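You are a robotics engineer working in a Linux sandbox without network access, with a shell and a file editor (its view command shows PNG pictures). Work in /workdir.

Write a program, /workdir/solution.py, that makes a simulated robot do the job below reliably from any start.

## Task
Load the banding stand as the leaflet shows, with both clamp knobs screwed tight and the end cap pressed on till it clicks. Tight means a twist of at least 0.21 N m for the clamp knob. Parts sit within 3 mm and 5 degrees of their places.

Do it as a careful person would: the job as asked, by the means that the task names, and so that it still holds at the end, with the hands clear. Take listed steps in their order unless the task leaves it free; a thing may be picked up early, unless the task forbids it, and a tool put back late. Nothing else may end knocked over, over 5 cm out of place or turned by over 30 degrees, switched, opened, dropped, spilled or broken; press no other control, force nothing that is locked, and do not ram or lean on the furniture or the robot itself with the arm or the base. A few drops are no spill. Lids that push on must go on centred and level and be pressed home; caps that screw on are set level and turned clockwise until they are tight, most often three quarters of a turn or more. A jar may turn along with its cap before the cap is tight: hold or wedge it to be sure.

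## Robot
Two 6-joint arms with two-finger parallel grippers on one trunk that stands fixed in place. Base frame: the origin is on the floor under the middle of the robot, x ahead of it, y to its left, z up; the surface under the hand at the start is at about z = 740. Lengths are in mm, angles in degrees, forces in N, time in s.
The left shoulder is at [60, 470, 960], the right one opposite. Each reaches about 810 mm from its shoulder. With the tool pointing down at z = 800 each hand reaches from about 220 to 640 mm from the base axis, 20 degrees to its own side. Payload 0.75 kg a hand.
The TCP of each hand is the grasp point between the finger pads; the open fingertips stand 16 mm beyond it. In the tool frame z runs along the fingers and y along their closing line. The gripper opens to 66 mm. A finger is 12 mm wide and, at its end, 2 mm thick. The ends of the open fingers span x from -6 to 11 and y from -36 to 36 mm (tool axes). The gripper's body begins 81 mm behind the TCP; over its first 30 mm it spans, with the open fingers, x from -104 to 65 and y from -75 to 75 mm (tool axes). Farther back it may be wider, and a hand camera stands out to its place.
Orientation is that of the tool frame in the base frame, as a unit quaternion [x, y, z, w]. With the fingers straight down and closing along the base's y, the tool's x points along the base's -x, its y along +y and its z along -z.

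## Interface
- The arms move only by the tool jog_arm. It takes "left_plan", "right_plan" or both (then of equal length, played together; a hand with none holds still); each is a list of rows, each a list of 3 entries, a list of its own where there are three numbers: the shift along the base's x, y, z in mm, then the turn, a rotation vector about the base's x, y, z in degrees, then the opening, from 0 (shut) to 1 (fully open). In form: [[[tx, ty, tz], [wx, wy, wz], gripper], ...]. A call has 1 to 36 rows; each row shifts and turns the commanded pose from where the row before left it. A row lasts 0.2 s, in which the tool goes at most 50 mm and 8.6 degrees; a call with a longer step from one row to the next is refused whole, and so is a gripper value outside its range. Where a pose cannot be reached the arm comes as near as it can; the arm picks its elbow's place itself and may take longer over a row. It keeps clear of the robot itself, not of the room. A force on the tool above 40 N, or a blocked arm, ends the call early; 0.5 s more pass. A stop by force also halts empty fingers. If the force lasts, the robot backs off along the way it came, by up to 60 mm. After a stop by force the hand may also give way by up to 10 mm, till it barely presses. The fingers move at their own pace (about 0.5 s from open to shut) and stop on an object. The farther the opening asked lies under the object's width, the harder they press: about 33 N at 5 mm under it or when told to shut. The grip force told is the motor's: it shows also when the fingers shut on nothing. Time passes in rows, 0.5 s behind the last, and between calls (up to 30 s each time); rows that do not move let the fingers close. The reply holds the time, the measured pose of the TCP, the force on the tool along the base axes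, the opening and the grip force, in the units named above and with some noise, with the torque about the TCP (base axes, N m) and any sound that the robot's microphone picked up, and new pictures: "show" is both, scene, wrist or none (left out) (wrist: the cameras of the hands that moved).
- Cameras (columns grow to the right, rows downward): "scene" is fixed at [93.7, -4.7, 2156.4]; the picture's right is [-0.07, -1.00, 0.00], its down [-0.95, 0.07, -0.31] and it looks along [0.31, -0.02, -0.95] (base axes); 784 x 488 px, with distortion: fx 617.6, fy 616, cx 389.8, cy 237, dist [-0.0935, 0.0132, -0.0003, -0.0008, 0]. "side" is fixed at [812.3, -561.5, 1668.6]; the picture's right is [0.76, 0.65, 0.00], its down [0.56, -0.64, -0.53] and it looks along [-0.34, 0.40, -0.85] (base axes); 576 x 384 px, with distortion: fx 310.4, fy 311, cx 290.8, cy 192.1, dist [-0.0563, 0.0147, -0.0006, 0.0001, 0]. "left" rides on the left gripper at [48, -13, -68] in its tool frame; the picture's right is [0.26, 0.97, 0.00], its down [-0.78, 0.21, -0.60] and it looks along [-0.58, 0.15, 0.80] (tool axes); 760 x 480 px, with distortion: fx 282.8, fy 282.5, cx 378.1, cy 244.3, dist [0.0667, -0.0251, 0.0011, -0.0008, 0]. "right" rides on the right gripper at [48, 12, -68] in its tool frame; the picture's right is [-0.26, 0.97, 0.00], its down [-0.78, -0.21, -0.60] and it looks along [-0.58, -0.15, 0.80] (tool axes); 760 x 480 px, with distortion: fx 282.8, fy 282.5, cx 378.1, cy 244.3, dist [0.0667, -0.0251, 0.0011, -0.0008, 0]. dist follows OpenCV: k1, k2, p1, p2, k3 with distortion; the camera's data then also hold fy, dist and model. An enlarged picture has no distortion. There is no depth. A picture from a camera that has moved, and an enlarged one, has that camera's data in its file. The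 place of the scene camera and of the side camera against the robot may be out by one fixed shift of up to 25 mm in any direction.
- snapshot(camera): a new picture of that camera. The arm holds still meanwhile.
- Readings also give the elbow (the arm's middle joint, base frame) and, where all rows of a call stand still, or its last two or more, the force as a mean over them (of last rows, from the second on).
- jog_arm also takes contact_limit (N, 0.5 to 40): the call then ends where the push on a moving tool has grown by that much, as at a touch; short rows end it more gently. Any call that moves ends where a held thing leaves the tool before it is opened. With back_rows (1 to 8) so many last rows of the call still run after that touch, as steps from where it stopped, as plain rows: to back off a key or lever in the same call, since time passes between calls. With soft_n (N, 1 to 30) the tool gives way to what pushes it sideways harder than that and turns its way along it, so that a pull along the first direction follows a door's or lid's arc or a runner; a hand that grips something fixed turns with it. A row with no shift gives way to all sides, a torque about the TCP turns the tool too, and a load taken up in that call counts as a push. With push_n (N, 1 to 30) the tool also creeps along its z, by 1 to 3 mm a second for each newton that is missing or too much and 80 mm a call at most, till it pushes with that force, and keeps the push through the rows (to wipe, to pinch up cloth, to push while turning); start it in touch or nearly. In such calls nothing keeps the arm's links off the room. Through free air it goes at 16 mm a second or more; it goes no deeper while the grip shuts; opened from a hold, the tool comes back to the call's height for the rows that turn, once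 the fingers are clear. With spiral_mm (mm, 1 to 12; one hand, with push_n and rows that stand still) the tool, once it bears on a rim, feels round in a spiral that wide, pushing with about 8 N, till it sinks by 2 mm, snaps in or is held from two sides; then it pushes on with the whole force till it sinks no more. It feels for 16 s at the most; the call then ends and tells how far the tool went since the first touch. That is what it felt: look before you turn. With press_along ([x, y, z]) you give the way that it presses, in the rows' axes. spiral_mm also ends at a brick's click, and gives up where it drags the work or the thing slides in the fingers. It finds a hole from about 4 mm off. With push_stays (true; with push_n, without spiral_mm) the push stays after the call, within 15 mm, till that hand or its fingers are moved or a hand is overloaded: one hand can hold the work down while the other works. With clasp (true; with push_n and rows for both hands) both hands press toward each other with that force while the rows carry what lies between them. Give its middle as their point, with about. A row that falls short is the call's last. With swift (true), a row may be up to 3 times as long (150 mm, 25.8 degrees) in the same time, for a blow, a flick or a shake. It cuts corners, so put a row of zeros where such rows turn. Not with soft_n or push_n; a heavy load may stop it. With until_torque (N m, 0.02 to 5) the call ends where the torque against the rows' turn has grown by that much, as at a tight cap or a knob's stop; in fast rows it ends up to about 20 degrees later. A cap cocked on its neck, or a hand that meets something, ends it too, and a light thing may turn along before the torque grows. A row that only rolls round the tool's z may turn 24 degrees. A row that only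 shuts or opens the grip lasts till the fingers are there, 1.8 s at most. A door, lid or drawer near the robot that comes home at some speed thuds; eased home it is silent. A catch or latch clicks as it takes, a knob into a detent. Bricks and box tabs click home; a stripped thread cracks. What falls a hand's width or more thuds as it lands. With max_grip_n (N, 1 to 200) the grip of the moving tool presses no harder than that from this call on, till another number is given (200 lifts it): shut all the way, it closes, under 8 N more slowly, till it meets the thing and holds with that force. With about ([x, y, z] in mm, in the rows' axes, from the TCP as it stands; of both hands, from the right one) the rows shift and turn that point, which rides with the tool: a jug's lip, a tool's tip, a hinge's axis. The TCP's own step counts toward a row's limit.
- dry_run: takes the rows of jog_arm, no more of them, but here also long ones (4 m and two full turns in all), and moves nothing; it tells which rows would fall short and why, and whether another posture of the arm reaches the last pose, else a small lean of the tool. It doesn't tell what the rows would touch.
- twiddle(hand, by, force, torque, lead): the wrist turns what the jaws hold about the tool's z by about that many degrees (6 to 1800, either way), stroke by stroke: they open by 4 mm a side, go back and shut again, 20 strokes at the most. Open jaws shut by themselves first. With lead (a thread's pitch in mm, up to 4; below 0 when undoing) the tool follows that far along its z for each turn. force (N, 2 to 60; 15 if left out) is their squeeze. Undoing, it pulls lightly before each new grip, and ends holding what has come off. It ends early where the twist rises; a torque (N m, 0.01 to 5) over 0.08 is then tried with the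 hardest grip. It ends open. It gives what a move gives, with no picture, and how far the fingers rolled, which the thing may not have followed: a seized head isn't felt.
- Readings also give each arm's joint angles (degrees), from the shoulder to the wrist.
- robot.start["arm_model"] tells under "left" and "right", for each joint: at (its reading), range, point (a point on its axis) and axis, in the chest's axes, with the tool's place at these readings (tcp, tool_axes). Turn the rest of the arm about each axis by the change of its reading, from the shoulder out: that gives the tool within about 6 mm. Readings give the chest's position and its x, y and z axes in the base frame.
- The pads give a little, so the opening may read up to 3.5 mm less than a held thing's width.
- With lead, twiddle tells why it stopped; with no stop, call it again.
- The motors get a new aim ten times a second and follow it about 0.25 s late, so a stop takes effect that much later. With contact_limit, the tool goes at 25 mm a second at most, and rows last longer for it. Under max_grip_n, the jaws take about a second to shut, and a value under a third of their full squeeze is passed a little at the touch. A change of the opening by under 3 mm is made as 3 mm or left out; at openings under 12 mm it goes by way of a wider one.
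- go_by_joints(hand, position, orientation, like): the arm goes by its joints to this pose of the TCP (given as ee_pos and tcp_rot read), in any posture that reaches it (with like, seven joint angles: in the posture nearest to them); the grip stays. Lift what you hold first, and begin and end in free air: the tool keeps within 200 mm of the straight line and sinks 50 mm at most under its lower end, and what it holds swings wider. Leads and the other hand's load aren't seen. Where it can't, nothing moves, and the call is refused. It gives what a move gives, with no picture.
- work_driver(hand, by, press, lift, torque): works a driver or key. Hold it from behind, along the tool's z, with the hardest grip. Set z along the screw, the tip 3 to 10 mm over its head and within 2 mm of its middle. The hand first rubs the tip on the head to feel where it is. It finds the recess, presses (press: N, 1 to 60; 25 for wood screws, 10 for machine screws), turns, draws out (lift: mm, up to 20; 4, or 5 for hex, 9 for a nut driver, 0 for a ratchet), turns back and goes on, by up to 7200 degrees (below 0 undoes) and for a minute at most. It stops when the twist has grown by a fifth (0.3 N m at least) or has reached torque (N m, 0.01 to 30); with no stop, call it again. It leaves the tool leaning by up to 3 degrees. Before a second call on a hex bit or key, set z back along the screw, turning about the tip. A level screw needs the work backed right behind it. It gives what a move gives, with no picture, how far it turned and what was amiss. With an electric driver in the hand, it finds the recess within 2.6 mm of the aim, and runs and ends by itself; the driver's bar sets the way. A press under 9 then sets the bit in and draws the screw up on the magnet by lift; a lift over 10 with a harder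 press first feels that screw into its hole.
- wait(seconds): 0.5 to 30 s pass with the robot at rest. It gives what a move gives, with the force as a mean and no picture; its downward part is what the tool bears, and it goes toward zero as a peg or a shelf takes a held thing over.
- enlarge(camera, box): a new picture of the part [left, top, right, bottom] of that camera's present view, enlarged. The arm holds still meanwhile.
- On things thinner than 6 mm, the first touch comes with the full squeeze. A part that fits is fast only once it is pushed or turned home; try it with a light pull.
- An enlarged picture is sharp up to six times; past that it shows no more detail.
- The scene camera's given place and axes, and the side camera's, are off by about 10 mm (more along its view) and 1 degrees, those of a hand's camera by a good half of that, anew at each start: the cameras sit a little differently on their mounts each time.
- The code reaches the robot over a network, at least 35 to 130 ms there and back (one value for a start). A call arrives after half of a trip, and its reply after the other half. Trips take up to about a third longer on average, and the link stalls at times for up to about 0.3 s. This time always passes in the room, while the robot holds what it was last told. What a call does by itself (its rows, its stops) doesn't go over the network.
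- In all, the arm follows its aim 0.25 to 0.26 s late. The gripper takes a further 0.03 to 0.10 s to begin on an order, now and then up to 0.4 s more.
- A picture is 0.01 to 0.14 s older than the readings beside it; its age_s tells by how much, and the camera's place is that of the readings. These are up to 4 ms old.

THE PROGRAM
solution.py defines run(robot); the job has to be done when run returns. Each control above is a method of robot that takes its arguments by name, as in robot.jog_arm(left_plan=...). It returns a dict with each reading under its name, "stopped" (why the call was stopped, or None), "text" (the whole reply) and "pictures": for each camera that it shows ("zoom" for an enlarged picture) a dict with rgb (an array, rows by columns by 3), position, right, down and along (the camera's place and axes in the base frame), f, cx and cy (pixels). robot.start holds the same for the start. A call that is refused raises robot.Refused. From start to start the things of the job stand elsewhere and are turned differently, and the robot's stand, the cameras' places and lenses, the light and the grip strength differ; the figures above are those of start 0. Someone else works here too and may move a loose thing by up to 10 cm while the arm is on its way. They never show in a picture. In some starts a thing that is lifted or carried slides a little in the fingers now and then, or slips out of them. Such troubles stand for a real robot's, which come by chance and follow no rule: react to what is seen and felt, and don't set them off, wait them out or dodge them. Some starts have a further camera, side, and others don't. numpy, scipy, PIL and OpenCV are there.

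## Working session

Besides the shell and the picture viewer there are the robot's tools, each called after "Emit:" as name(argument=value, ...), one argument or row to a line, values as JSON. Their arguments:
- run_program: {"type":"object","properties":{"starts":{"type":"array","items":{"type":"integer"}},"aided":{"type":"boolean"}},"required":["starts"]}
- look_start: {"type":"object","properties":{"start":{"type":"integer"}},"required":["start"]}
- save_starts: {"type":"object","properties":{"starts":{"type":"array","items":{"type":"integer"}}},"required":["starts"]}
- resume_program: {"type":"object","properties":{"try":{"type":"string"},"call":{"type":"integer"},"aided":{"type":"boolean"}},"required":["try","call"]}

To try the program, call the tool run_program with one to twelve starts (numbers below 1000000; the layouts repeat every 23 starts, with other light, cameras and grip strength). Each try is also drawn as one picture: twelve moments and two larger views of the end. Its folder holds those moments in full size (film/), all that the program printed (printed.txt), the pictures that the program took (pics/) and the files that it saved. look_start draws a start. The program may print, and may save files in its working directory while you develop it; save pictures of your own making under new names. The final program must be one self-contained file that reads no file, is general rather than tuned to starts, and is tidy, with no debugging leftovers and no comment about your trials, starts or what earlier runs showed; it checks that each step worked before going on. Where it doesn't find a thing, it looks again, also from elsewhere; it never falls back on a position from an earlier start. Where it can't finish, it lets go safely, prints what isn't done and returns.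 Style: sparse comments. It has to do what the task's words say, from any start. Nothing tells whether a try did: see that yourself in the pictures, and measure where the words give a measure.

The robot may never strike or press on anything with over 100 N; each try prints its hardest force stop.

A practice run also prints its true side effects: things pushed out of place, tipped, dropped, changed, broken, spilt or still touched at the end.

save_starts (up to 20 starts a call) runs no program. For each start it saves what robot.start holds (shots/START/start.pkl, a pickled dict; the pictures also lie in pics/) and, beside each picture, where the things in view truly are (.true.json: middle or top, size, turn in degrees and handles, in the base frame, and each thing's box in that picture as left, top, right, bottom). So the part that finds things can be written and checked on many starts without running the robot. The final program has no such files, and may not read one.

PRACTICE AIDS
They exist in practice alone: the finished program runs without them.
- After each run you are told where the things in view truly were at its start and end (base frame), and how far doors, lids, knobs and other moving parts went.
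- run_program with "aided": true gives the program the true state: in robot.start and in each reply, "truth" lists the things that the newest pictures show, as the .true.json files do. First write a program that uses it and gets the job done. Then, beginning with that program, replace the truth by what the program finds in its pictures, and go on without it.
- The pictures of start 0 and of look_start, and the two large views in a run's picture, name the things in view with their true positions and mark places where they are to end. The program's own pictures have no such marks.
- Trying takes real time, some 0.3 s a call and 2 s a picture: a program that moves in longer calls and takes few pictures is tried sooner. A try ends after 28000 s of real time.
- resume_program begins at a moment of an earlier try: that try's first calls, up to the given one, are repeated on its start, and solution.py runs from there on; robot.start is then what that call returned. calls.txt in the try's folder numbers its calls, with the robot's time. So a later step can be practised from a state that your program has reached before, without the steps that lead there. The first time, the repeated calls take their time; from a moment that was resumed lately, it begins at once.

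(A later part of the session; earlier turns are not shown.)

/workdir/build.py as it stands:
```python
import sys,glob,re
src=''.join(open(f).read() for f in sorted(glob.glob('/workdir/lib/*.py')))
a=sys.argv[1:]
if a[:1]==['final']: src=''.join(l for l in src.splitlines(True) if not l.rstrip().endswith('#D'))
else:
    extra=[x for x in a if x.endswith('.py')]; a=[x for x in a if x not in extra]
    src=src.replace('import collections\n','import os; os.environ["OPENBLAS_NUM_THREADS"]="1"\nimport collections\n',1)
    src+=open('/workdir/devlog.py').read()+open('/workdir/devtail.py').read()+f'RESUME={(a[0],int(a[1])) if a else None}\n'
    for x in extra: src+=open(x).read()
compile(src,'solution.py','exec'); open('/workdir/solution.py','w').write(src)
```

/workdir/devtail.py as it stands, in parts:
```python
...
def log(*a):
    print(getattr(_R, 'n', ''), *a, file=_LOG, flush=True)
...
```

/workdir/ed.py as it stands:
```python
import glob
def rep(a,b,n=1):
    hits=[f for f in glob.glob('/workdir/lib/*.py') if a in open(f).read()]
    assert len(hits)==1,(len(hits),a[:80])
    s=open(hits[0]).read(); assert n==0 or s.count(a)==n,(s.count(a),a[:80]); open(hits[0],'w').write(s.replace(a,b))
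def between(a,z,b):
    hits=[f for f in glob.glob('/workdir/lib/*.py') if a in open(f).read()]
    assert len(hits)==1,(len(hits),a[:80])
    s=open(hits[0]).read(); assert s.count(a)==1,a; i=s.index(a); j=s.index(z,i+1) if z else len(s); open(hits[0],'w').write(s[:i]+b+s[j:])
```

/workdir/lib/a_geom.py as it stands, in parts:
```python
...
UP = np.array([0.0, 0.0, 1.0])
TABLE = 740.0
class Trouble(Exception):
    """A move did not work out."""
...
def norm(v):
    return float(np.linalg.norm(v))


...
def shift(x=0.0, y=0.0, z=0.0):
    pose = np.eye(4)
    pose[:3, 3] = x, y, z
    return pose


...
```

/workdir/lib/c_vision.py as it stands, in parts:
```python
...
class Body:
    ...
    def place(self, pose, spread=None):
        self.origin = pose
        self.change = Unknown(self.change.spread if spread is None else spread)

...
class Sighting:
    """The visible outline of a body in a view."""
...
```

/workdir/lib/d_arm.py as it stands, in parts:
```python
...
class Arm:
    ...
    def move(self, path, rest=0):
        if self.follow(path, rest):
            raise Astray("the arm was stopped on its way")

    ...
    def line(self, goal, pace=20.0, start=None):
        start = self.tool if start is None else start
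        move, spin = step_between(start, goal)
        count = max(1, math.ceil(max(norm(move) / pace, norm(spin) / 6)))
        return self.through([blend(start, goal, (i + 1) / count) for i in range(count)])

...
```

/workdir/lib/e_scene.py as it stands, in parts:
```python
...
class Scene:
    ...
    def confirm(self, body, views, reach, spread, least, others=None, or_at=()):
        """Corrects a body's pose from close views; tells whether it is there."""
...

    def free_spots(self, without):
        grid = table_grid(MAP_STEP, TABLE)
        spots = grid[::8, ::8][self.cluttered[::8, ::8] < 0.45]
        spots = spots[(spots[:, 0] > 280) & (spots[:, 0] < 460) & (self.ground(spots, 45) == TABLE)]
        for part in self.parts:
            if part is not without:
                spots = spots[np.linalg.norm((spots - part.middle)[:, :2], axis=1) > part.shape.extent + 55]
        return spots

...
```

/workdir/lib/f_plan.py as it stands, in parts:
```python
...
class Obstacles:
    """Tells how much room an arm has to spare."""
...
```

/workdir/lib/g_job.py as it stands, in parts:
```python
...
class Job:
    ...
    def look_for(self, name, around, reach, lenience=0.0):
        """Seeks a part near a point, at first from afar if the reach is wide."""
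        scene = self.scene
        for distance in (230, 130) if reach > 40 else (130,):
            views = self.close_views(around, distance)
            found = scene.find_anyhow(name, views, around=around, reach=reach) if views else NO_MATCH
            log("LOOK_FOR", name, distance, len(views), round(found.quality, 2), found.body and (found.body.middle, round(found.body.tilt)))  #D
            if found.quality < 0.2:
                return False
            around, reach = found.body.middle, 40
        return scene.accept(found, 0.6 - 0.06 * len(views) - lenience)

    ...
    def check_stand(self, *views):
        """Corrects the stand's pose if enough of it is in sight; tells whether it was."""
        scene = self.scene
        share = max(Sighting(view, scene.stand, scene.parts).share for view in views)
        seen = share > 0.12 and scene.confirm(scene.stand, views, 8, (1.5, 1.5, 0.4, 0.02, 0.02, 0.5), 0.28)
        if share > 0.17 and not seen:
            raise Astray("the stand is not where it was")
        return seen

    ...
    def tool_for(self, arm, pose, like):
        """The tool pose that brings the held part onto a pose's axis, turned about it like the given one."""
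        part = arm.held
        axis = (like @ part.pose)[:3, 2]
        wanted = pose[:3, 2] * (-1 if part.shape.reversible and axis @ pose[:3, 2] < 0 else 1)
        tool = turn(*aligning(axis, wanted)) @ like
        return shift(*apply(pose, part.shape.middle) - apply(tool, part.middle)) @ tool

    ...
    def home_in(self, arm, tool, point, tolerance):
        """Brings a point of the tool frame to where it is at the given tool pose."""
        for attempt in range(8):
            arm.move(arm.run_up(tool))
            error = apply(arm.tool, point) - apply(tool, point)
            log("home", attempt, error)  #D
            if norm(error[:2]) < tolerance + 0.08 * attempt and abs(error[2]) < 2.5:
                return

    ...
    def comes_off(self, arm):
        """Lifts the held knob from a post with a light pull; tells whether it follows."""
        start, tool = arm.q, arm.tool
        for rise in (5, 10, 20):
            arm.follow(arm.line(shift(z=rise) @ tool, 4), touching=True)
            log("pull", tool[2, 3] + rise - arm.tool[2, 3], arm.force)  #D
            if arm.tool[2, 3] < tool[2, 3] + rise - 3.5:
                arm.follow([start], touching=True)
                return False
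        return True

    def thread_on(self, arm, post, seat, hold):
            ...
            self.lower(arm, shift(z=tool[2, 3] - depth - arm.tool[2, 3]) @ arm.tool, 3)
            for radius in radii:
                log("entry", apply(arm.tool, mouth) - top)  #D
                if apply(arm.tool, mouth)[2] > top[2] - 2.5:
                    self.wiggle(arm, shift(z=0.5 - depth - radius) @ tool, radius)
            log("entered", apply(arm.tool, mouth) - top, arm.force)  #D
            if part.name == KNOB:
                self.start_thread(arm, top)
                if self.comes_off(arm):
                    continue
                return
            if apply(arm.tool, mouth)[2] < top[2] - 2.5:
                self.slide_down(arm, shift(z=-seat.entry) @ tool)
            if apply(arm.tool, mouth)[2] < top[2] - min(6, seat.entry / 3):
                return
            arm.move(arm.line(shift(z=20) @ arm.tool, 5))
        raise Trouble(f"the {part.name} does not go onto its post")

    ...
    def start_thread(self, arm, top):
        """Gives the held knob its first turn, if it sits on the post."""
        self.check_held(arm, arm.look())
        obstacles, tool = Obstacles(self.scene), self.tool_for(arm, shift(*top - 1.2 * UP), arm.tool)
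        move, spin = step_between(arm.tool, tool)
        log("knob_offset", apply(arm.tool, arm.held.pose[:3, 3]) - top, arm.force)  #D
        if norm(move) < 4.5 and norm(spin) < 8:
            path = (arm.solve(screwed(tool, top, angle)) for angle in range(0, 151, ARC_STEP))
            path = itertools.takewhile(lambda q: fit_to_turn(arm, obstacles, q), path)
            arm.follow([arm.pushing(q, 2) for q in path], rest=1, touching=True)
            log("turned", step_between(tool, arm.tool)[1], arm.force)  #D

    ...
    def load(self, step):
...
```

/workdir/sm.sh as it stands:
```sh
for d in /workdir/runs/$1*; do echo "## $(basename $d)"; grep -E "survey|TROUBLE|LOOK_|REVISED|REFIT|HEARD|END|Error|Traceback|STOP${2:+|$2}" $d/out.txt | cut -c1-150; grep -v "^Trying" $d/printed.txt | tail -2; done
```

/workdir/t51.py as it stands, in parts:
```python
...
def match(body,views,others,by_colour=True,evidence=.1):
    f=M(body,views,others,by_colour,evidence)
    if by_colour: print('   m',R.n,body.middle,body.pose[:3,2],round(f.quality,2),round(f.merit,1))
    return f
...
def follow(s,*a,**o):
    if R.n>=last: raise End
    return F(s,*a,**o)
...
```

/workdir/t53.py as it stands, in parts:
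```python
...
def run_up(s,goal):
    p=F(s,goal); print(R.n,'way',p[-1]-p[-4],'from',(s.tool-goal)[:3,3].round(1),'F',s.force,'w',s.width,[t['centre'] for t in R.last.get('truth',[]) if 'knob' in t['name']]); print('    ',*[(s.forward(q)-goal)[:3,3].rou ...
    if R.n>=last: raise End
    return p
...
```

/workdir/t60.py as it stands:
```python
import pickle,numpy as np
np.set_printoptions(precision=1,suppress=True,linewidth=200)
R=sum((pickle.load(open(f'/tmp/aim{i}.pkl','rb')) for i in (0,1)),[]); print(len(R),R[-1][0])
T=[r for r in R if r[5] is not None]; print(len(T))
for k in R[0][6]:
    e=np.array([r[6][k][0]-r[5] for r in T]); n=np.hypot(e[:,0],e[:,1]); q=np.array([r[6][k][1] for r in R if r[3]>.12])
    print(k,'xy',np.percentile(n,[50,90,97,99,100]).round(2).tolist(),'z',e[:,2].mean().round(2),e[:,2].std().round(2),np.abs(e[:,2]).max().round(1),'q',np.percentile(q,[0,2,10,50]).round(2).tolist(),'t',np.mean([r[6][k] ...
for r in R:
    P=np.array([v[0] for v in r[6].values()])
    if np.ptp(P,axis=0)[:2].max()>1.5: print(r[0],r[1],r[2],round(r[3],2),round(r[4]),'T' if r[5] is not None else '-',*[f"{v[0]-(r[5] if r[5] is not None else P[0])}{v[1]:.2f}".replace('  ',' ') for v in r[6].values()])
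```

```bash
cd /workdir && for i in $(seq 50); do pgrep -f t59.py >/dev/null || break; sleep 10; done; cat /tmp/a.txt /tmp/b.txt; python t60.py
```

```text
214
215
429 050_start6005
158
old xy [0.73, 1.42, 2.13, 5.61, 8.04] z -0.11 0.79 2.7 q [0.33, 0.49, 0.56, 0.66] t 0.09
a xy [0.77, 1.63, 2.21, 3.52, 3.96] z -0.28 1.12 3.9 q [0.44, 0.51, 0.57, 0.68] t 0.42
b xy [0.75, 1.59, 2.02, 2.4, 4.64] z -0.27 1.07 3.6 q [0.44, 0.51, 0.58, 0.68] t 0.25
c xy [0.78, 1.67, 2.04, 2.36, 2.64] z -0.28 1.09 3.6 q [0.45, 0.52, 0.58, 0.68] t 0.25
d xy [0.73, 1.61, 2.32, 2.78, 3.49] z -0.29 1.09 4.6 q [0.43, 0.51, 0.58, 0.68] t 0.25
035_start2400 157 green hub 0.21 24 T [ 0.3 0.3 -0.4]0.56 [ 1.  1.3 -2.6]0.58 [ 1.3 1.8 -3.6]0.59 [ 1.3 1.8 -3.6]0.59 [ 1.4 2. -4. ]0.58
035_start2400 256 guide roller 0.25 43 T [ 0.2 0.1 -0.2]0.55 [ 1.1 -1.4 -2.1]0.61 [ 0.6 -0.6 -1.1]0.59 [ 0.9 -1.1 -1.8]0.61 [ 1.5 -2.2 -3. ]0.61
036_start2397 291 keeper disc 0.26 10 - [0. 0. 0.]0.61 [0. 0. 0.]0.61 [-2. -0.8 2.1]0.61 [-2. -0.8 2. ]0.61 [ 0. -0. -0.1]0.61
038_start15 275 keeper disc 0.35 18 T [ 0.7 0.9 -0.8]0.52 [ 0.1 -0.7 3. ]0.56 [ 0.2 -0.4 2.6]0.57 [ 0.1 -0.5 2.7]0.57 [ 0.1 -0.5 2.7]0.57
041_start35 220 film reel 0.36 42 - [0. 0. 0.]0.52 [ 0.9 -1.6 -1.8]0.54 [ 0.2 -0.3 -0.3]0.53 [ 0.4 -0.7 -0.8]0.55 [ 0.1 -0.1 -0.1]0.53
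041_start37 155 yellow hub 0.2 31 - [0. 0. 0.]0.68 [ 1.2 0.2 -1.9]0.73 [ 1.6 0.2 -2.6]0.73 [ 1.  0.1 -1.6]0.72 [ 1.9 0.3 -3.1]0.71
041_start37 202 film reel 0.49 42 - [0. 0. 0.]0.58 [ 1.5 -0.5 -1.8]0.61 [ 1.7 -0.5 -2. ]0.61 [ 1.6 -0.5 -1.9]0.61 [ 0. -0. -0.]0.59
041_start45 218 film reel 0.44 37 T [-0.1 -0.2 -0.1]0.55 [ 1.7 -3. -3.9]0.60 [ 1.3 -2.4 -3.1]0.61 [ 1.2 -2.3 -3. ]0.61 [ 1.4 -2.6 -3.3]0.61
049_start6010 221 film reel 0.5 43 T [-0.5 0.9 0. ]0.57 [ 0.5 -0.6 -1.6]0.60 [-0.2 0.4 -0.4]0.60 [-0.  0.1 -0.8]0.60 [-0.4 0.7 -0.1]0.59
050_start6010 196 yellow hub 0.21 37 T [ 2.2 0.3 -1.3]0.62 [0.7 0.2 0.6]0.68 [0.5 0.1 0.8]0.68 [0.5 0.2 0.8]0.67 [0.4 0.1 1. ]0.68
050_start6010 257 film reel 0.5 43 T [-3.7 7.1 2.7]0.44 [-1.7 2.4 -1.3]0.57 [-0.5 1.4 -0.9]0.58 [-0.8 1.9 -1.7]0.58 [-2.  2.8 -1. ]0.57
050_start6010 363 blue hub 0.66 37 T [-1.4 4.4 1. ]0.41 [ 1.3 -1.2 -3.1]0.66 [ 1.4 -1.3 -3.3]0.67 [ 1.3 -1.2 -3.1]0.65 [ 1.2 -1.1 -3. ]0.65
050_start6010 592 clamp knob 0.66 37 T [-3.3 6.1 2.4]0.33 [ 0.1 -0.1 -1.4]0.62 [ 0. -0.1 -1.3]0.62 [ 0.2 -0.2 -1.5]0.63 [-0. -0. -1.3]0.62
035_start2337 196 film reel 0.52 42 - [0. 0. 0.]0.62 [ 1.6 -0.5 -1.9]0.66 [ 0.5 -0.2 -0.6]0.65 [ 1.1 -0.4 -1.3]0.65 [ 0.1 -0. -0.2]0.63
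036_start2313 257 guide roller 0.38 37 - [0. 0. 0.]0.61 [ 3.6 1.1 -1.7]0.69 [ 3.5 1.1 -1.6]0.68 [ 3.8 1.2 -2. ]0.69 [ 4.1 1.3 -2.5]0.70
036_start2403 247 film reel 0.18 30 - [0. 0. 0.]0.52 [-2.3 -2.6 3.8]0.55 [-0.2 -0.3 0.4]0.52 [-0.6 -0.7 1. ]0.53 [-2. -2.3 3.3]0.55
038_start19 135 brake disc 0.17 38 T [ 0.9 1.4 -1.2]0.60 [ 1.8 3.1 -3.3]0.62 [ 1.  1.6 -1.5]0.62 [ 1.2 1.9 -1.9]0.63 [ 1.  1.4 -1.3]0.62
041_start19 115 brake disc 0.16 37 T [ 1.2 1.7 -0.9]0.59 [ 2.1 3.4 -3. ]0.61 [ 2.4 4. -3.6]0.60 [ 1.4 2. -1.3]0.59 [ 1.3 1.7 -1. ]0.58
041_start40 107 brake disc 0.27 37 - [0. 0. 0.]0.41 [-1.7 0.1 1.6]0.44 [-1.2 0.1 1.2]0.49 [-1.3 0.1 1.3]0.49 [-0.2 0.  0.3]0.43
046_start5022 94 spacer sleeve 0.17 44 - [0. 0. 0.]0.58 [ 0.7 1.9 -2. ]0.59 [ 0.1 0.2 -0.2]0.59 [-0.3 -0.8 0.8]0.60 [ 0.  0.1 -0.1]0.58
```

```bash
cd /workdir && cat > x/e107.py <<'EOF'
from ed import *
between('''        scene = self.scene
        share = max(Sighting''','''        if share > 0.17''','''        share = max(Sighting(view, self.scene.stand, self.scene.parts).share for view in views)
        seen = share > 0.12 and self.scene.confirm_stand(views)
''')
rep('''    def free_spots(self, without):''','''    def confirm_stand(self, views):
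        """An arm may misjudge its own height, so the stand's is left free where that fits far better."""
        stand, height = self.stand, self.stand.pose[2, 3] - TABLE
        if abs(height) > 2:
            stand.place(shift(z=-height) @ stand.pose)
        levels = [shift(z=z) @ stand.pose for z in (-3, 3)]
        seen = self.confirm(stand, views, 8, (1.5, 1.5, 0.4, 0.02, 0.02, 0.5), 0.28)
        quality = match(stand, views, self.parts, False).quality
        if quality < 0.56:
            seen |= self.confirm(stand, views, 8, (4, 4, 2, 0.02, 0.02, 0.5), max(0.45, quality + 0.08), or_at=levels)
            log("LEVEL", round(quality, 2), round(stand.pose[2, 3] - TABLE, 1))  #D
        return seen

    def free_spots(self, without):''')
rep('''            arm.move(arm.run_up(tool))
''','''            way_off = arm.line(shift(z=8) @ arm.tool) if attempt else []
            arm.move(way_off + arm.run_up(tool))
''')
between('''        for rise in (5, 10, 20):''','''                arm.follow([start], touching=True)''','''        for rise in (5, 8, 20):
            arm.follow(arm.line(shift(z=rise) @ tool, 4), touching=True)
            lag = tool[2, 3] + rise - arm.tool[2, 3]
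            log("pull", lag, arm.force)  #D
            if lag > (4.2 if arm.force[2] < -4 else 6):
''')
rep('''                if self.comes_off(arm):
                    continue
                return
''','''                if not self.comes_off(arm):
                    return
                if norm(part.middle - gripped) > 4:
                    raise Trouble(f"the {part.name} has slid too far in the fingers")
                continue
''')
rep('''        part = arm.held
        for attempt in range(7):''','''        part, gripped = arm.held, arm.held.middle
        for attempt in range(7):''')
rep('''        obstacles, tool = Obstacles(self.scene), self.tool_for(arm, shift(*top - 1.2 * UP), arm.tool)
''','''        level = min(top[2] - 1.2, (arm.tool @ arm.held.pose)[2, 3])
        obstacles, tool = Obstacles(self.scene), self.tool_for(arm, shift(*top[:2], level), arm.tool)
''')
EOF
PYTHONPATH=. python x/e107.py && python build.py && python - <<'EOF'
import pickle,numpy as np
R=sum((pickle.load(open(f'/tmp/aim{i}.pkl','rb')) for i in (0,1)),[])
z=np.array([min((r[6]['old'][0][2]-t for t in (838,862,886)),key=abs) for r in R]); print(np.percentile(z,[0,1,10,50,90,99,100]).round(1))
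EOF
grep -n "^STAND" -A3 lib/b_shapes.py
```

```text
[-0.9 -0.8 -0.3  0.4  1.   1.4  1.8]
148:STAND = Slab((300, 110, 14), [(threaded_post(131.5), -100, 0), (Round([(4, 0), (4, 106.7), (2.7, 108)]), 0, 0),
149-                              (threaded_post(83.5), 100, 0)], bevel=1.5)
150-BOARDS = [Slab((260, 180, 8), [(Round([(3.5, 0), (3.5, 18)]), x, 45)]) for x in (-90, 90)]
151-SHAPES = {
```

Emit:
run_program(
  starts=[6010,6005,5010,6012,6013,6014,6015,6016,6017,6018],
  aided=true,
)

```text
start 6010: the program ran to its end; ended at 1214 s after 716 calls; force stops 0; side effects: none; picture: runs/051_start6010/film.png
truly, at the start (base frame, mm): stand base middle [532.0, -124.0, 813.0], turned -83.0 degrees; brake disc middle [466.0, 129.0, 752.0], turned -74.0 degrees; yellow hub middle [491.0, -587.0, 759.0], turned 62.0 degrees; bundling film reel middle [502.0, 327.0, 798.0], turned -74.0 degrees; blue hub middle [441.0, 215.0, 760.0], turned -74.0 degrees; guide roller middle [552.0, 154.0, 798.0], turned -74.0 degrees; spacer sleeve middle [461.0, -347.0, 763.0], turned -114.0 degrees; green hub middle [404.0, 320.0, 764.0], turned -139.0 degrees; paper band roll middle [633.0, -544.0, 763.0], turned -80.0 degrees; keeper disc middle [476.0, -417.0, 752.0], turned -161.0 degrees; clamp knob middle [527.0, 241.0, 755.0], turned 106.0 degrees; clamp knob middle [536.0, -336.0, 755.0], turned -130.0 degrees; end cap middle [628.0, -329.0, 755.0], turned 48.0 degrees; hub board middle [484.0, 228.0, 753.0], turned -74.0 degrees; hub board middle [559.0, -443.0, 753.0], turned -83.0 degrees
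truly, at the end (base frame, mm): stand base middle [531.0, -124.0, 813.0], turned -84.0 degrees; brake disc middle [521.0, -25.0, 758.0], turned -164.0 degrees; yellow hub middle [520.0, -25.0, 774.0], turned 174.0 degrees; bundling film reel middle [521.0, -25.0, 820.0], turned -35.0 degrees; blue hub middle [521.0, -25.0, 866.0], turned -174.0 degrees; guide roller middle [532.0, -125.0, 804.0], turned -124.0 degrees; spacer sleeve middle [542.0, -224.0, 769.0], turned 167.0 degrees; green hub middle [543.0, -224.0, 800.0], turned 134.0 degrees; paper band roll middle [543.0, -224.0, 807.0], turned -61.0 degrees; keeper disc middle [543.0, -224.0, 826.0], turned 149.0 degrees; clamp knob middle [520.0, -25.0, 885.0], turned -92.0 degrees; clamp knob middle [542.0, -224.0, 837.0], turned 51.0 degrees; end cap middle [531.0, -124.0, 862.0], turned 5.0 degrees; hub board middle [484.0, 228.0, 753.0], turned -74.0 degrees; hub board middle [559.0, -443.0, 753.0], turned -83.0 degrees
The stand is loaded, the end cap has clicked and both knobs are tight.

start 6005: the program ran to its end; ended at 1300 s after 808 calls; force stops 0; side effects: none; picture: runs/051_start6005/film.png
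truly, at the start (base frame, mm): stand base middle [550.0, 31.0, 813.0], turned -85.0 degrees; brake disc middle [509.0, 260.0, 752.0], turned -69.0 degrees; yellow hub middle [537.0, -412.0, 760.0], turned 61.0 degrees; bundling film reel middle [553.0, 466.0, 798.0], turned -15.0 degrees; blue hub middle [477.0, 344.0, 760.0], turned -69.0 degrees; guide roller middle [593.0, 292.0, 798.0], turned -69.0 degrees; spacer sleeve middle [663.0, -147.0, 755.0], turned -33.0 degrees; green hub middle [422.0, 479.0, 761.0], turned -155.0 degrees; paper band roll middle [656.0, -393.0, 763.0], turned -141.0 degrees; keeper disc middle [520.0, -232.0, 752.0], turned 129.0 degrees; clamp knob middle [561.0, 376.0, 755.0], turned 111.0 degrees; clamp knob middle [642.0, -278.0, 755.0], turned 116.0 degrees; end cap middle [475.0, -441.0, 747.0], turned -85.0 degrees; hub board middle [568.0, -289.0, 753.0], turned -85.0 degrees; hub board middle [519.0, 360.0, 753.0], turned -69.0 degrees
truly, at the end (base frame, mm): stand base middle [547.0, 29.0, 813.0], turned -86.0 degrees; brake disc middle [540.0, 129.0, 758.0], turned -131.0 degrees; yellow hub middle [540.0, 130.0, 774.0], turned -170.0 degrees; bundling film reel middle [539.0, 130.0, 820.0], turned -56.0 degrees; blue hub middle [540.0, 130.0, 866.0], turned -130.0 degrees; guide roller middle [547.0, 29.0, 804.0], turned -96.0 degrees; spacer sleeve middle [554.0, -71.0, 769.0], turned -42.0 degrees; green hub middle [554.0, -70.0, 800.0], turned -96.0 degrees; paper band roll middle [554.0, -70.0, 807.0], turned 158.0 degrees; keeper disc middle [554.0, -71.0, 826.0], turned 88.0 degrees; clamp knob middle [540.0, 129.0, 885.0], turned -92.0 degrees; clamp knob middle [554.0, -70.0, 837.0], turned -99.0 degrees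; end cap middle [547.0, 29.0, 862.0], turned 84.0 degrees; hub board middle [519.0, 360.0, 753.0], turned -69.0 degrees
The stand is loaded, the end cap has clicked and both knobs are tight.

start 5010: the program ran to its end; ended at 1319 s after 790 calls; force stops 0; side effects: none; picture: runs/051_start5010/film.png
truly, at the start (base frame, mm): stand base middle [508.0, -147.0, 813.0], turned -176.0 degrees; brake disc middle [553.0, 159.0, 752.0], turned -88.0 degrees; yellow hub middle [437.0, -497.0, 760.0], turned 135.0 degrees; bundling film reel middle [647.0, 451.0, 768.0], turned -170.0 degrees; blue hub middle [549.0, 249.0, 760.0], turned -88.0 degrees; guide roller middle [643.0, 163.0, 798.0], turned -88.0 degrees; spacer sleeve middle [424.0, -383.0, 755.0], turned -163.0 degrees; green hub middle [543.0, 387.0, 762.0], turned 161.0 degrees; paper band roll middle [546.0, -477.0, 763.0], turned 109.0 degrees; keeper disc middle [613.0, -289.0, 752.0], turned 153.0 degrees; clamp knob middle [639.0, 252.0, 755.0], turned 92.0 degrees; clamp knob middle [530.0, -336.0, 755.0], turned 178.0 degrees; end cap middle [464.0, -341.0, 755.0], turned -141.0 degrees; hub board middle [531.0, -391.0, 753.0], turned -93.0 degrees; hub board middle [594.0, 251.0, 753.0], turned -88.0 degrees
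truly, at the end (base frame, mm): stand base middle [508.0, -148.0, 813.0], turned -176.0 degrees; brake disc middle [607.0, -141.0, 758.0], turned 143.0 degrees; yellow hub middle [608.0, -140.0, 774.0], turned 102.0 degrees; bundling film reel middle [608.0, -140.0, 820.0], turned -123.0 degrees; blue hub middle [608.0, -140.0, 866.0], turned 141.0 degrees; guide roller middle [508.0, -148.0, 804.0], turned -165.0 degrees; spacer sleeve middle [408.0, -156.0, 769.0], turned -107.0 degrees; green hub middle [408.0, -155.0, 800.0], turned 13.0 degrees; paper band roll middle [408.0, -154.0, 807.0], turned 89.0 degrees; keeper disc middle [408.0, -155.0, 826.0], turned 122.0 degrees; clamp knob middle [607.0, -140.0, 885.0], turned -127.0 degrees; clamp knob middle [408.0, -155.0, 837.0], turned 77.0 degrees; end cap middle [508.0, -148.0, 862.0], turned -123.0 degrees; hub board middle [531.0, -390.0, 753.0], turned -93.0 degrees
Trying again: the brake disc is not where it was.
The stand is loaded, the end cap has clicked and both knobs are tight.

start 6012: the program ran to its end; ended at 1190 s after 714 calls; force stops 0; side effects: none; picture: runs/051_start6012/film.png
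truly, at the start (base frame, mm): stand base middle [502.0, -215.0, 813.0], turned 2.0 degrees; brake disc middle [500.0, 91.0, 752.0], turned -83.0 degrees; yellow hub middle [504.0, -460.0, 760.0], turned -137.0 degrees; bundling film reel middle [604.0, 278.0, 798.0], turned 172.0 degrees; blue hub middle [489.0, 180.0, 760.0], turned -83.0 degrees; guide roller middle [589.0, 102.0, 798.0], turned -83.0 degrees; spacer sleeve middle [677.0, -476.0, 755.0], turned -11.0 degrees; green hub middle [457.0, 327.0, 761.0], turned 65.0 degrees; paper band roll middle [584.0, -546.0, 763.0], turned -61.0 degrees; keeper disc middle [455.0, -336.0, 749.0], turned -141.0 degrees; clamp knob middle [578.0, 191.0, 755.0], turned 97.0 degrees; clamp knob middle [543.0, -321.0, 753.0], turned -35.0 degrees; end cap middle [649.0, -390.0, 755.0], turned -9.0 degrees; hub board middle [533.0, 185.0, 753.0], turned -83.0 degrees; hub board middle [571.0, -456.0, 753.0], turned -86.0 degrees
truly, at the end (base frame, mm): stand base middle [502.0, -215.0, 813.0], turned 2.0 degrees; brake disc middle [402.0, -218.0, 758.0], turned 177.0 degrees; yellow hub middle [401.0, -218.0, 774.0], turned -128.0 degrees; bundling film reel middle [402.0, -218.0, 820.0], turned 111.0 degrees; blue hub middle [402.0, -218.0, 866.0], turned -131.0 degrees; guide roller middle [502.0, -215.0, 804.0], turned -130.0 degrees; spacer sleeve middle [602.0, -211.0, 769.0], turned 46.0 degrees; green hub middle [601.0, -211.0, 800.0], turned 55.0 degrees; paper band roll middle [601.0, -211.0, 807.0], turned 39.0 degrees; keeper disc middle [602.0, -211.0, 826.0], turned 107.0 degrees; clamp knob middle [402.0, -218.0, 885.0], turned -119.0 degrees; clamp knob middle [601.0, -212.0, 837.0], turned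 175.0 degrees; end cap middle [502.0, -215.0, 862.0], turned 30.0 degrees; hub board middle [571.0, -456.0, 753.0], turned -86.0 degrees
Trying again: the blue hub is not where it was.
The stand is loaded, the end cap has clicked and both knobs are tight.

start 6013: the program ran to its end; ended at 1182 s after 717 calls; force stops 0; side effects: none; picture: runs/051_start6013/film.png
truly, at the start (base frame, mm): stand base middle [485.0, -157.0, 813.0], turned -179.0 degrees; brake disc middle [485.0, 100.0, 752.0], turned -87.0 degrees; yellow hub middle [465.0, -498.0, 760.0], turned 126.0 degrees; bundling film reel middle [620.0, 323.0, 795.0], turned 51.0 degrees; blue hub middle [480.0, 190.0, 760.0], turned -87.0 degrees; guide roller middle [574.0, 105.0, 798.0], turned -87.0 degrees; spacer sleeve middle [580.0, -292.0, 750.0], turned 0.0 degrees; green hub middle [436.0, 317.0, 764.0], turned -109.0 degrees; paper band roll middle [607.0, -581.0, 762.0], turned 85.0 degrees; keeper disc middle [438.0, -388.0, 749.0], turned 92.0 degrees; clamp knob middle [570.0, 195.0, 755.0], turned 93.0 degrees; clamp knob middle [649.0, -386.0, 747.0], turned -137.0 degrees; end cap middle [536.0, -323.0, 755.0], turned -177.0 degrees; hub board middle [525.0, 192.0, 753.0], turned -87.0 degrees; hub board middle [544.0, -448.0, 753.0], turned -88.0 degrees
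truly, at the end (base frame, mm): stand base middle [484.0, -157.0, 813.0], turned -179.0 degrees; brake disc middle [583.0, -155.0, 758.0], turned -38.0 degrees; yellow hub middle [583.0, -155.0, 774.0], turned 116.0 degrees; bundling film reel middle [583.0, -155.0, 820.0], turned -59.0 degrees; blue hub middle [583.0, -155.0, 866.0], turned -148.0 degrees; guide roller middle [484.0, -157.0, 804.0], turned -126.0 degrees; spacer sleeve middle [385.0, -160.0, 769.0], turned 131.0 degrees; green hub middle [384.0, -159.0, 800.0], turned -49.0 degrees; paper band roll middle [383.0, -159.0, 807.0], turned -165.0 degrees; keeper disc middle [383.0, -159.0, 826.0], turned 151.0 degrees; clamp knob middle [584.0, -155.0, 885.0], turned -75.0 degrees; clamp knob middle [384.0, -159.0, 837.0], turned 171.0 degrees; end cap middle [484.0, -157.0, 862.0], turned -107.0 degrees; hub board middle [544.0, -448.0, 753.0], turned -88.0 degrees
The stand is loaded, the end cap has clicked and both knobs are tight.

start 6014: the program ran to its end; ended at 1230 s after 735 calls; force stops 0; side effects: none; picture: runs/051_start6014/film.png
truly, at the start (base frame, mm): stand base middle [518.0, -158.0, 813.0], turned -178.0 degrees; brake disc middle [562.0, 160.0, 752.0], turned -83.0 degrees; yellow hub middle [455.0, -515.0, 760.0], turned -10.0 degrees; bundling film reel middle [665.0, 348.0, 798.0], turned 69.0 degrees; blue hub middle [550.0, 250.0, 760.0], turned -83.0 degrees; guide roller middle [651.0, 172.0, 798.0], turned -83.0 degrees; spacer sleeve middle [607.0, -369.0, 763.0], turned 83.0 degrees; green hub middle [489.0, 375.0, 763.0], turned -76.0 degrees; paper band roll middle [612.0, -520.0, 763.0], turned -113.0 degrees; keeper disc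 middle [520.0, -359.0, 752.0], turned 111.0 degrees; clamp knob middle [639.0, 261.0, 755.0], turned 97.0 degrees; clamp knob middle [633.0, -309.0, 755.0], turned 83.0 degrees; end cap middle [600.0, -435.0, 755.0], turned -130.0 degrees; hub board middle [543.0, -414.0, 753.0], turned -93.0 degrees; hub board middle [595.0, 256.0, 753.0], turned -83.0 degrees
truly, at the end (base frame, mm): stand base middle [517.0, -158.0, 813.0], turned -178.0 degrees; brake disc middle [617.0, -154.0, 758.0], turned 173.0 degrees; yellow hub middle [618.0, -154.0, 774.0], turned -32.0 degrees; bundling film reel middle [618.0, -155.0, 820.0], turned -40.0 degrees; blue hub middle [618.0, -154.0, 866.0], turned 140.0 degrees; guide roller middle [517.0, -157.0, 804.0], turned -133.0 degrees; spacer sleeve middle [418.0, -161.0, 769.0], turned 118.0 degrees; green hub middle [418.0, -161.0, 800.0], turned 102.0 degrees; paper band roll middle [417.0, -161.0, 807.0], turned -3.0 degrees; keeper disc middle [418.0, -161.0, 826.0], turned 142.0 degrees; clamp knob middle [617.0, -154.0, 885.0], turned -95.0 degrees; clamp knob middle [417.0, -161.0, 837.0], turned 34.0 degrees; end cap middle [517.0, -158.0, 862.0], turned -60.0 degrees; hub board middle [543.0, -414.0, 753.0], turned -93.0 degrees
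The stand is loaded, the end cap has clicked and both knobs are tight.

start 6015: the program ran to its end; ended at 1339 s after 807 calls; force stops 0; side effects: none; picture: runs/051_start6015/film.png
truly, at the start (base frame, mm): stand base middle [576.0, -102.0, 813.0], turned -91.0 degrees; brake disc middle [526.0, 129.0, 752.0], turned -91.0 degrees; yellow hub middle [604.0, -474.0, 760.0], turned -177.0 degrees; bundling film reel middle [638.0, 370.0, 794.0], turned 164.0 degrees; blue hub middle [528.0, 219.0, 760.0], turned -91.0 degrees; guide roller middle [616.0, 128.0, 798.0], turned -91.0 degrees; spacer sleeve middle [575.0, -411.0, 763.0], turned -69.0 degrees; green hub middle [480.0, 369.0, 761.0], turned -101.0 degrees; paper band roll middle [656.0, -568.0, 760.0], turned 117.0 degrees; keeper disc middle [469.0, -398.0, 752.0], turned 165.0 degrees; clamp knob middle [504.0, 294.0, 755.0], turned -151.0 degrees; clamp knob middle [645.0, -393.0, 755.0], turned -110.0 degrees; end cap middle [571.0, -281.0, 747.0], turned 113.0 degrees; hub board middle [559.0, -421.0, 753.0], turned -91.0 degrees; hub board middle [573.0, 218.0, 753.0], turned -91.0 degrees
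truly, at the end (base frame, mm): stand base middle [575.0, -102.0, 813.0], turned -91.0 degrees; brake disc middle [576.0, -1.0, 758.0], turned 177.0 degrees; yellow hub middle [577.0, -2.0, 774.0], turned -77.0 degrees; bundling film reel middle [577.0, -2.0, 820.0], turned 26.0 degrees; blue hub middle [576.0, -2.0, 866.0], turned 169.0 degrees; guide roller middle [575.0, -101.0, 804.0], turned -162.0 degrees; spacer sleeve middle [573.0, -201.0, 769.0], turned -37.0 degrees; green hub middle [573.0, -202.0, 800.0], turned -120.0 degrees; paper band roll middle [573.0, -202.0, 807.0], turned -163.0 degrees; keeper disc middle [573.0, -202.0, 826.0], turned 46.0 degrees; clamp knob middle [576.0, -2.0, 885.0], turned 8.0 degrees; clamp knob middle [573.0, -202.0, 837.0], turned 120.0 degrees; end cap middle [575.0, -102.0, 862.0], turned 51.0 degrees; hub board middle [560.0, -421.0, 753.0], turned -91.0 degrees
Trying again: the film reel is not where it was.
The stand is loaded, the end cap has clicked and both knobs are tight.

start 6016: the program ran to its end; ended at 1286 s after 782 calls; force stops 0; side effects: none; picture: runs/051_start6016/film.png
truly, at the start (base frame, mm): stand base middle [560.0, -43.0, 813.0], turned -86.0 degrees; brake disc middle [523.0, 187.0, 752.0], turned -67.0 degrees; yellow hub middle [455.0, -264.0, 757.0], turned -63.0 degrees; bundling film reel middle [566.0, 411.0, 798.0], turned -145.0 degrees; blue hub middle [489.0, 270.0, 760.0], turned -67.0 degrees; guide roller middle [606.0, 222.0, 798.0], turned -67.0 degrees; spacer sleeve middle [511.0, -337.0, 763.0], turned -53.0 degrees; green hub middle [471.0, 373.0, 764.0], turned -99.0 degrees; paper band roll middle [634.0, -507.0, 760.0], turned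 99.0 degrees; keeper disc middle [526.0, -492.0, 752.0], turned -35.0 degrees; clamp knob middle [572.0, 305.0, 755.0], turned 113.0 degrees; clamp knob middle [661.0, -223.0, 749.0], turned -33.0 degrees; end cap middle [570.0, -353.0, 755.0], turned -105.0 degrees; hub board middle [570.0, -363.0, 753.0], turned -86.0 degrees; hub board middle [530.0, 288.0, 753.0], turned -67.0 degrees
truly, at the end (base frame, mm): stand base middle [558.0, -43.0, 813.0], turned -87.0 degrees; brake disc middle [553.0, 57.0, 758.0], turned -168.0 degrees; yellow hub middle [553.0, 57.0, 774.0], turned 88.0 degrees; bundling film reel middle [553.0, 56.0, 820.0], turned 154.0 degrees; blue hub middle [553.0, 57.0, 866.0], turned -68.0 degrees; guide roller middle [559.0, -43.0, 804.0], turned 166.0 degrees; spacer sleeve middle [565.0, -142.0, 769.0], turned -30.0 degrees; green hub middle [565.0, -143.0, 800.0], turned -167.0 degrees; paper band roll middle [564.0, -143.0, 807.0], turned -130.0 degrees; keeper disc middle [565.0, -143.0, 826.0], turned -26.0 degrees; clamp knob middle [552.0, 57.0, 885.0], turned -5.0 degrees; clamp knob middle [565.0, -143.0, 837.0], turned -130.0 degrees; end cap middle [558.0, -43.0, 862.0], turned -117.0 degrees; hub board middle [530.0, 288.0, 753.0], turned -67.0 degrees; hub board middle [570.0, -363.0, 753.0], turned -86.0 degrees
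Trying again: the blue hub is not where it was.
The stand is loaded, the end cap has clicked and both knobs are tight.

start 6017: the program ran to its end; ended at 1115 s after 657 calls; force stops 0; side effects: none; picture: runs/051_start6017/film.png
truly, at the start (base frame, mm): stand base middle [464.0, -149.0, 813.0], turned -10.0 degrees; brake disc middle [468.0, 298.0, 749.0], turned 90.0 degrees; yellow hub middle [397.0, -533.0, 760.0], turned 28.0 degrees; bundling film reel middle [688.0, 316.0, 794.0], turned -125.0 degrees; blue hub middle [518.0, 202.0, 760.0], turned -96.0 degrees; guide roller middle [598.0, 103.0, 798.0], turned -96.0 degrees; spacer sleeve middle [604.0, -401.0, 755.0], turned 87.0 degrees; green hub middle [549.0, 284.0, 764.0], turned -165.0 degrees; paper band roll middle [507.0, -466.0, 763.0], turned 141.0 degrees; keeper disc middle [467.0, -323.0, 752.0], turned 24.0 degrees; clamp knob middle [607.0, 192.0, 755.0], turned 84.0 degrees; clamp knob middle [439.0, -403.0, 755.0], turned -69.0 degrees; end cap middle [588.0, -511.0, 747.0], turned 23.0 degrees; hub board middle [493.0, -439.0, 753.0], turned -96.0 degrees; hub board middle [563.0, 197.0, 753.0], turned -96.0 degrees
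truly, at the end (base frame, mm): stand base middle [462.0, -148.0, 813.0], turned -11.0 degrees; brake disc middle [364.0, -128.0, 758.0], turned -162.0 degrees; yellow hub middle [364.0, -128.0, 774.0], turned -59.0 degrees; bundling film reel middle [365.0, -129.0, 820.0], turned -176.0 degrees; blue hub middle [364.0, -129.0, 866.0], turned 163.0 degrees; guide roller middle [461.0, -147.0, 804.0], turned -158.0 degrees; spacer sleeve middle [560.0, -167.0, 769.0], turned 139.0 degrees; green hub middle [559.0, -167.0, 800.0], turned 124.0 degrees; paper band roll middle [559.0, -167.0, 807.0], turned 149.0 degrees; keeper disc middle [560.0, -167.0, 826.0], turned 62.0 degrees; clamp knob middle [364.0, -128.0, 885.0], turned -58.0 degrees; clamp knob middle [560.0, -167.0, 837.0], turned -123.0 degrees; end cap middle [462.0, -148.0, 862.0], turned 90.0 degrees; hub board middle [493.0, -439.0, 753.0], turned -96.0 degrees
Trying again: the clamp knob is not where it was.
The stand is loaded, the end cap has clicked and both knobs are tight.

start 6018: the program ran to its end; ended at 1303 s after 745 calls; force stops 0; side effects: none; picture: runs/051_start6018/film.png
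truly, at the start (base frame, mm): stand base middle [546.0, -5.0, 813.0], turned -86.0 degrees; brake disc middle [496.0, 242.0, 752.0], turned -76.0 degrees; yellow hub middle [468.0, -447.0, 758.0], turned 4.0 degrees; bundling film reel middle [609.0, 445.0, 794.0], turned 67.0 degrees; blue hub middle [474.0, 329.0, 760.0], turned -76.0 degrees; guide roller middle [583.0, 263.0, 798.0], turned -76.0 degrees; spacer sleeve middle [578.0, -429.0, 763.0], turned -106.0 degrees; green hub middle [443.0, 461.0, 763.0], turned -78.0 degrees; paper band roll middle [664.0, -461.0, 759.0], turned -132.0 degrees; keeper disc middle [460.0, -306.0, 751.0], turned -75.0 degrees; clamp knob middle [436.0, 392.0, 755.0], turned 99.0 degrees; clamp knob middle [654.0, -215.0, 752.0], turned -150.0 degrees; end cap middle [643.0, -313.0, 755.0], turned 60.0 degrees; hub board middle [556.0, -310.0, 753.0], turned -91.0 degrees
truly, at the end (base frame, mm): stand base middle [546.0, -4.0, 813.0], turned -86.0 degrees; brake disc middle [538.0, 95.0, 758.0], turned -146.0 degrees; yellow hub middle [539.0, 95.0, 774.0], turned -143.0 degrees; bundling film reel middle [539.0, 95.0, 820.0], turned 17.0 degrees; blue hub middle [538.0, 96.0, 866.0], turned -126.0 degrees; guide roller middle [546.0, -4.0, 804.0], turned 5.0 degrees; spacer sleeve middle [553.0, -104.0, 769.0], turned -159.0 degrees; green hub middle [553.0, -103.0, 800.0], turned 121.0 degrees; paper band roll middle [553.0, -102.0, 807.0], turned -52.0 degrees; keeper disc middle [553.0, -103.0, 826.0], turned -164.0 degrees; clamp knob middle [539.0, 95.0, 885.0], turned -104.0 degrees; clamp knob middle [553.0, -104.0, 837.0], turned -176.0 degrees; end cap middle [546.0, -4.0, 862.0], turned 29.0 degrees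; hub board middle [518.0, 340.0, 753.0], turned -76.0 degrees; hub board middle [556.0, -310.0, 753.0], turned -91.0 degrees
The stand is loaded, the end cap has clicked and both knobs are tight.
```

```bash
cd /workdir; grep -H "LEVEL" runs/051*/out.txt | sed 's/runs.051_start//;s/.out.txt//;s/LEVEL//' | tr '\n' ';' | cut -c1-1500; echo; bash sm.sh 051 | grep -v "survey\|The stand is" | sed 's/  */ /g'; python - <<'EOF'
import glob,re,numpy as np
V=lambda s:[np.array(x.split(),float) for x in re.findall(r'\[(.*?)\]',s)]
for pat in ('041','051'):
  hs=[]
  for f in sorted(glob.glob(f'runs/{pat}*/out.txt')):
    L=open(f).read().splitlines()
    hs+=[int(l.split()[2])+1 for l,m in zip(L,L[1:]) if ' home ' in l and ' home ' not in m]
    if pat=='051':
        S=np.array([V(l)[0] for l in L if ' seated ' in l])
        tw=[float(l.split()[3]) for l,m in zip(L,L[1:]) if ' twist ' in l and ' twist ' not in m and float(l.split()[3])>.3]
        print(f[14:18],'pull',[(round(float(l.split()[2]),1),V(l)[0][2].item()) for l in L if ' pull ' in l],'seated',len(S),np.hypot(S[:,0],S[:,1]).max().round(1),'twist',tw)
  print(pat,'homings',np.mean(hs).round(2),np.bincount(hs))
EOF
```

```text
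5010:151  0.46 2.2;5010:212  0.48 2.2;5010:336  0.54 0.4;6005:173  0.53 1.0;6005:240  0.56 0.8;6005:263  0.54 0.5;6005:282  0.56 0.6;6010:89  0.5 -4.0;6010:201  0.48 1.0;6010:216  0.44 -3.6;6010:267  0.53 0.9;6010:288  0.38 -3.6;6010:302  0.43 -3.1;6010:497  0.34 -4.2;6010:509  0.39 -4.7;6010:520  0.54 -2.2;6012:67  0.54 0.1;6012:78  0.56 0.2;6012:88  0.55 0.3;6012:129  0.54 0.1;6012:286  0.5 0.1;6016:266  0.54 0.8;6018:247  0.55 0.4;

## 051_start5010
64 LOOK_FOR film reel 130 3 0.68 (array([650.4, 444.8, 767.6]), 89)
93 TROUBLE the brake disc is not where it was
100 LOOK_FOR brake disc 230 3 0.93 (array([598.9, 181.2, 752.2]), 0)
106 LOOK_FOR brake disc 130 3 0.89 (array([598.6, 181.5, 752.6]), 0)
403 HEARD snap
790 END t 1318.8 cpu 104
## 051_start6005
336 HEARD snap
808 END t 1300.3 cpu 75
## 051_start6010
331 HEARD snap
716 END t 1213.7 cpu 84
## 051_start6012
307 TROUBLE the blue hub is not where it was
315 LOOK_FOR blue hub 230 3 0.83 (array([377.9, 85.8, 752.2]), 0)
321 LOOK_FOR blue hub 130 3 0.7 (array([378.3, 86. , 752.3]), 0)
368 HEARD snap
714 END t 1189.9 cpu 90
## 051_start6013
63 LOOK_FOR spacer sleeve 130 3 0.61 (array([ 577.1, -295.1, 751.3]), 92)
372 HEARD snap
717 END t 1182.0 cpu 104
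## 051_start6014
359 HEARD snap
735 END t 1230.0 cpu 75
## 051_start6015
199 TROUBLE the film reel is not where it was
206 LOOK_FOR film reel 230 3 0.88 (array([556.7, 405.7, 790.1]), 0)
212 LOOK_FOR film reel 130 3 0.84 (array([556.7, 405.9, 790.1]), 0)
350 HEARD snap
807 END t 1339.4 cpu 76
## 051_start6016
290 TROUBLE the blue hub is not where it was
297 LOOK_FOR blue hub 230 3 0.81 (array([550.8, 214.7, 760.2]), 0)
303 LOOK_FOR blue hub 130 3 0.84 (array([550.5, 214.8, 760.5]), 0)
354 HEARD snap
782 END t 1286.3 cpu 73
## 051_start6017
332 HEARD snap
527 TROUBLE the clamp knob is not where it was
534 LOOK_FOR clamp knob 230 3 0.87 (array([618.6, 148.6, 755.5]), 0)
538 LOOK_FOR clamp knob 130 2 0.86 (array([618.4, 148.4, 755.7]), 0)
657 END t 1114.5 cpu 74
## 051_start6018
63 LOOK_FOR clamp knob 130 3 0.2 (array([ 693.2, -433.8, 755.7]), 92)
70 LOOK_FOR clamp knob 130 3 0.36 (array([581.3, 477.6, 755.6]), 83)
77 LOOK_FOR clamp knob 130 3 0.62 (array([ 656.3, -212.8, 753. ]), 38)
367 HEARD snap
745 END t 1303.3 cpu 118
041 homings 2.24 [ 0 71 36 23 23  6  3  0  2]
5010 pull [(4.7, -6.8), (4.7, -8.3)] seated 16 2.8 twist [0.51, 0.46]
6005 pull [(4.8, -7.4), (4.8, -10.5)] seated 15 2.0 twist [0.54, 0.41]
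6010 pull [(4.4, -20.6), (3.8, -1.5), (-3.1, -2.0), (2.5, -2.4), (4.7, -4.7)] seated 15 2.2 twist [0.49, 0.41]
6012 pull [(4.6, -10.9), (5.0, -9.4)] seated 15 1.1 twist [0.59, 0.45]
6013 pull [(4.8, -6.6), (4.7, -11.2)] seated 15 1.8 twist [0.49, 0.56]
6014 pull [(4.9, -13.9), (4.9, -5.4)] seated 15 1.5 twist [0.46, 0.44]
6015 pull [(4.7, -3.6), (7.6, -7.5), (4.9, -8.0)] seated 15 2.1 twist [0.5, 0.48]
6016 pull [(4.9, -7.2), (4.7, -10.2)] seated 15 2.0 twist [0.46, 0.39]
6017 pull [(5.0, -8.4), (5.1, -12.3)] seated 15 1.3 twist [0.53, 0.46]
6018 pull [(4.8, -8.4), (4.7, -11.5)] seated 16 2.9 twist [0.42, 0.49]
051 homings 2.08 [ 0 57 31 29 10  3  1  1]
```

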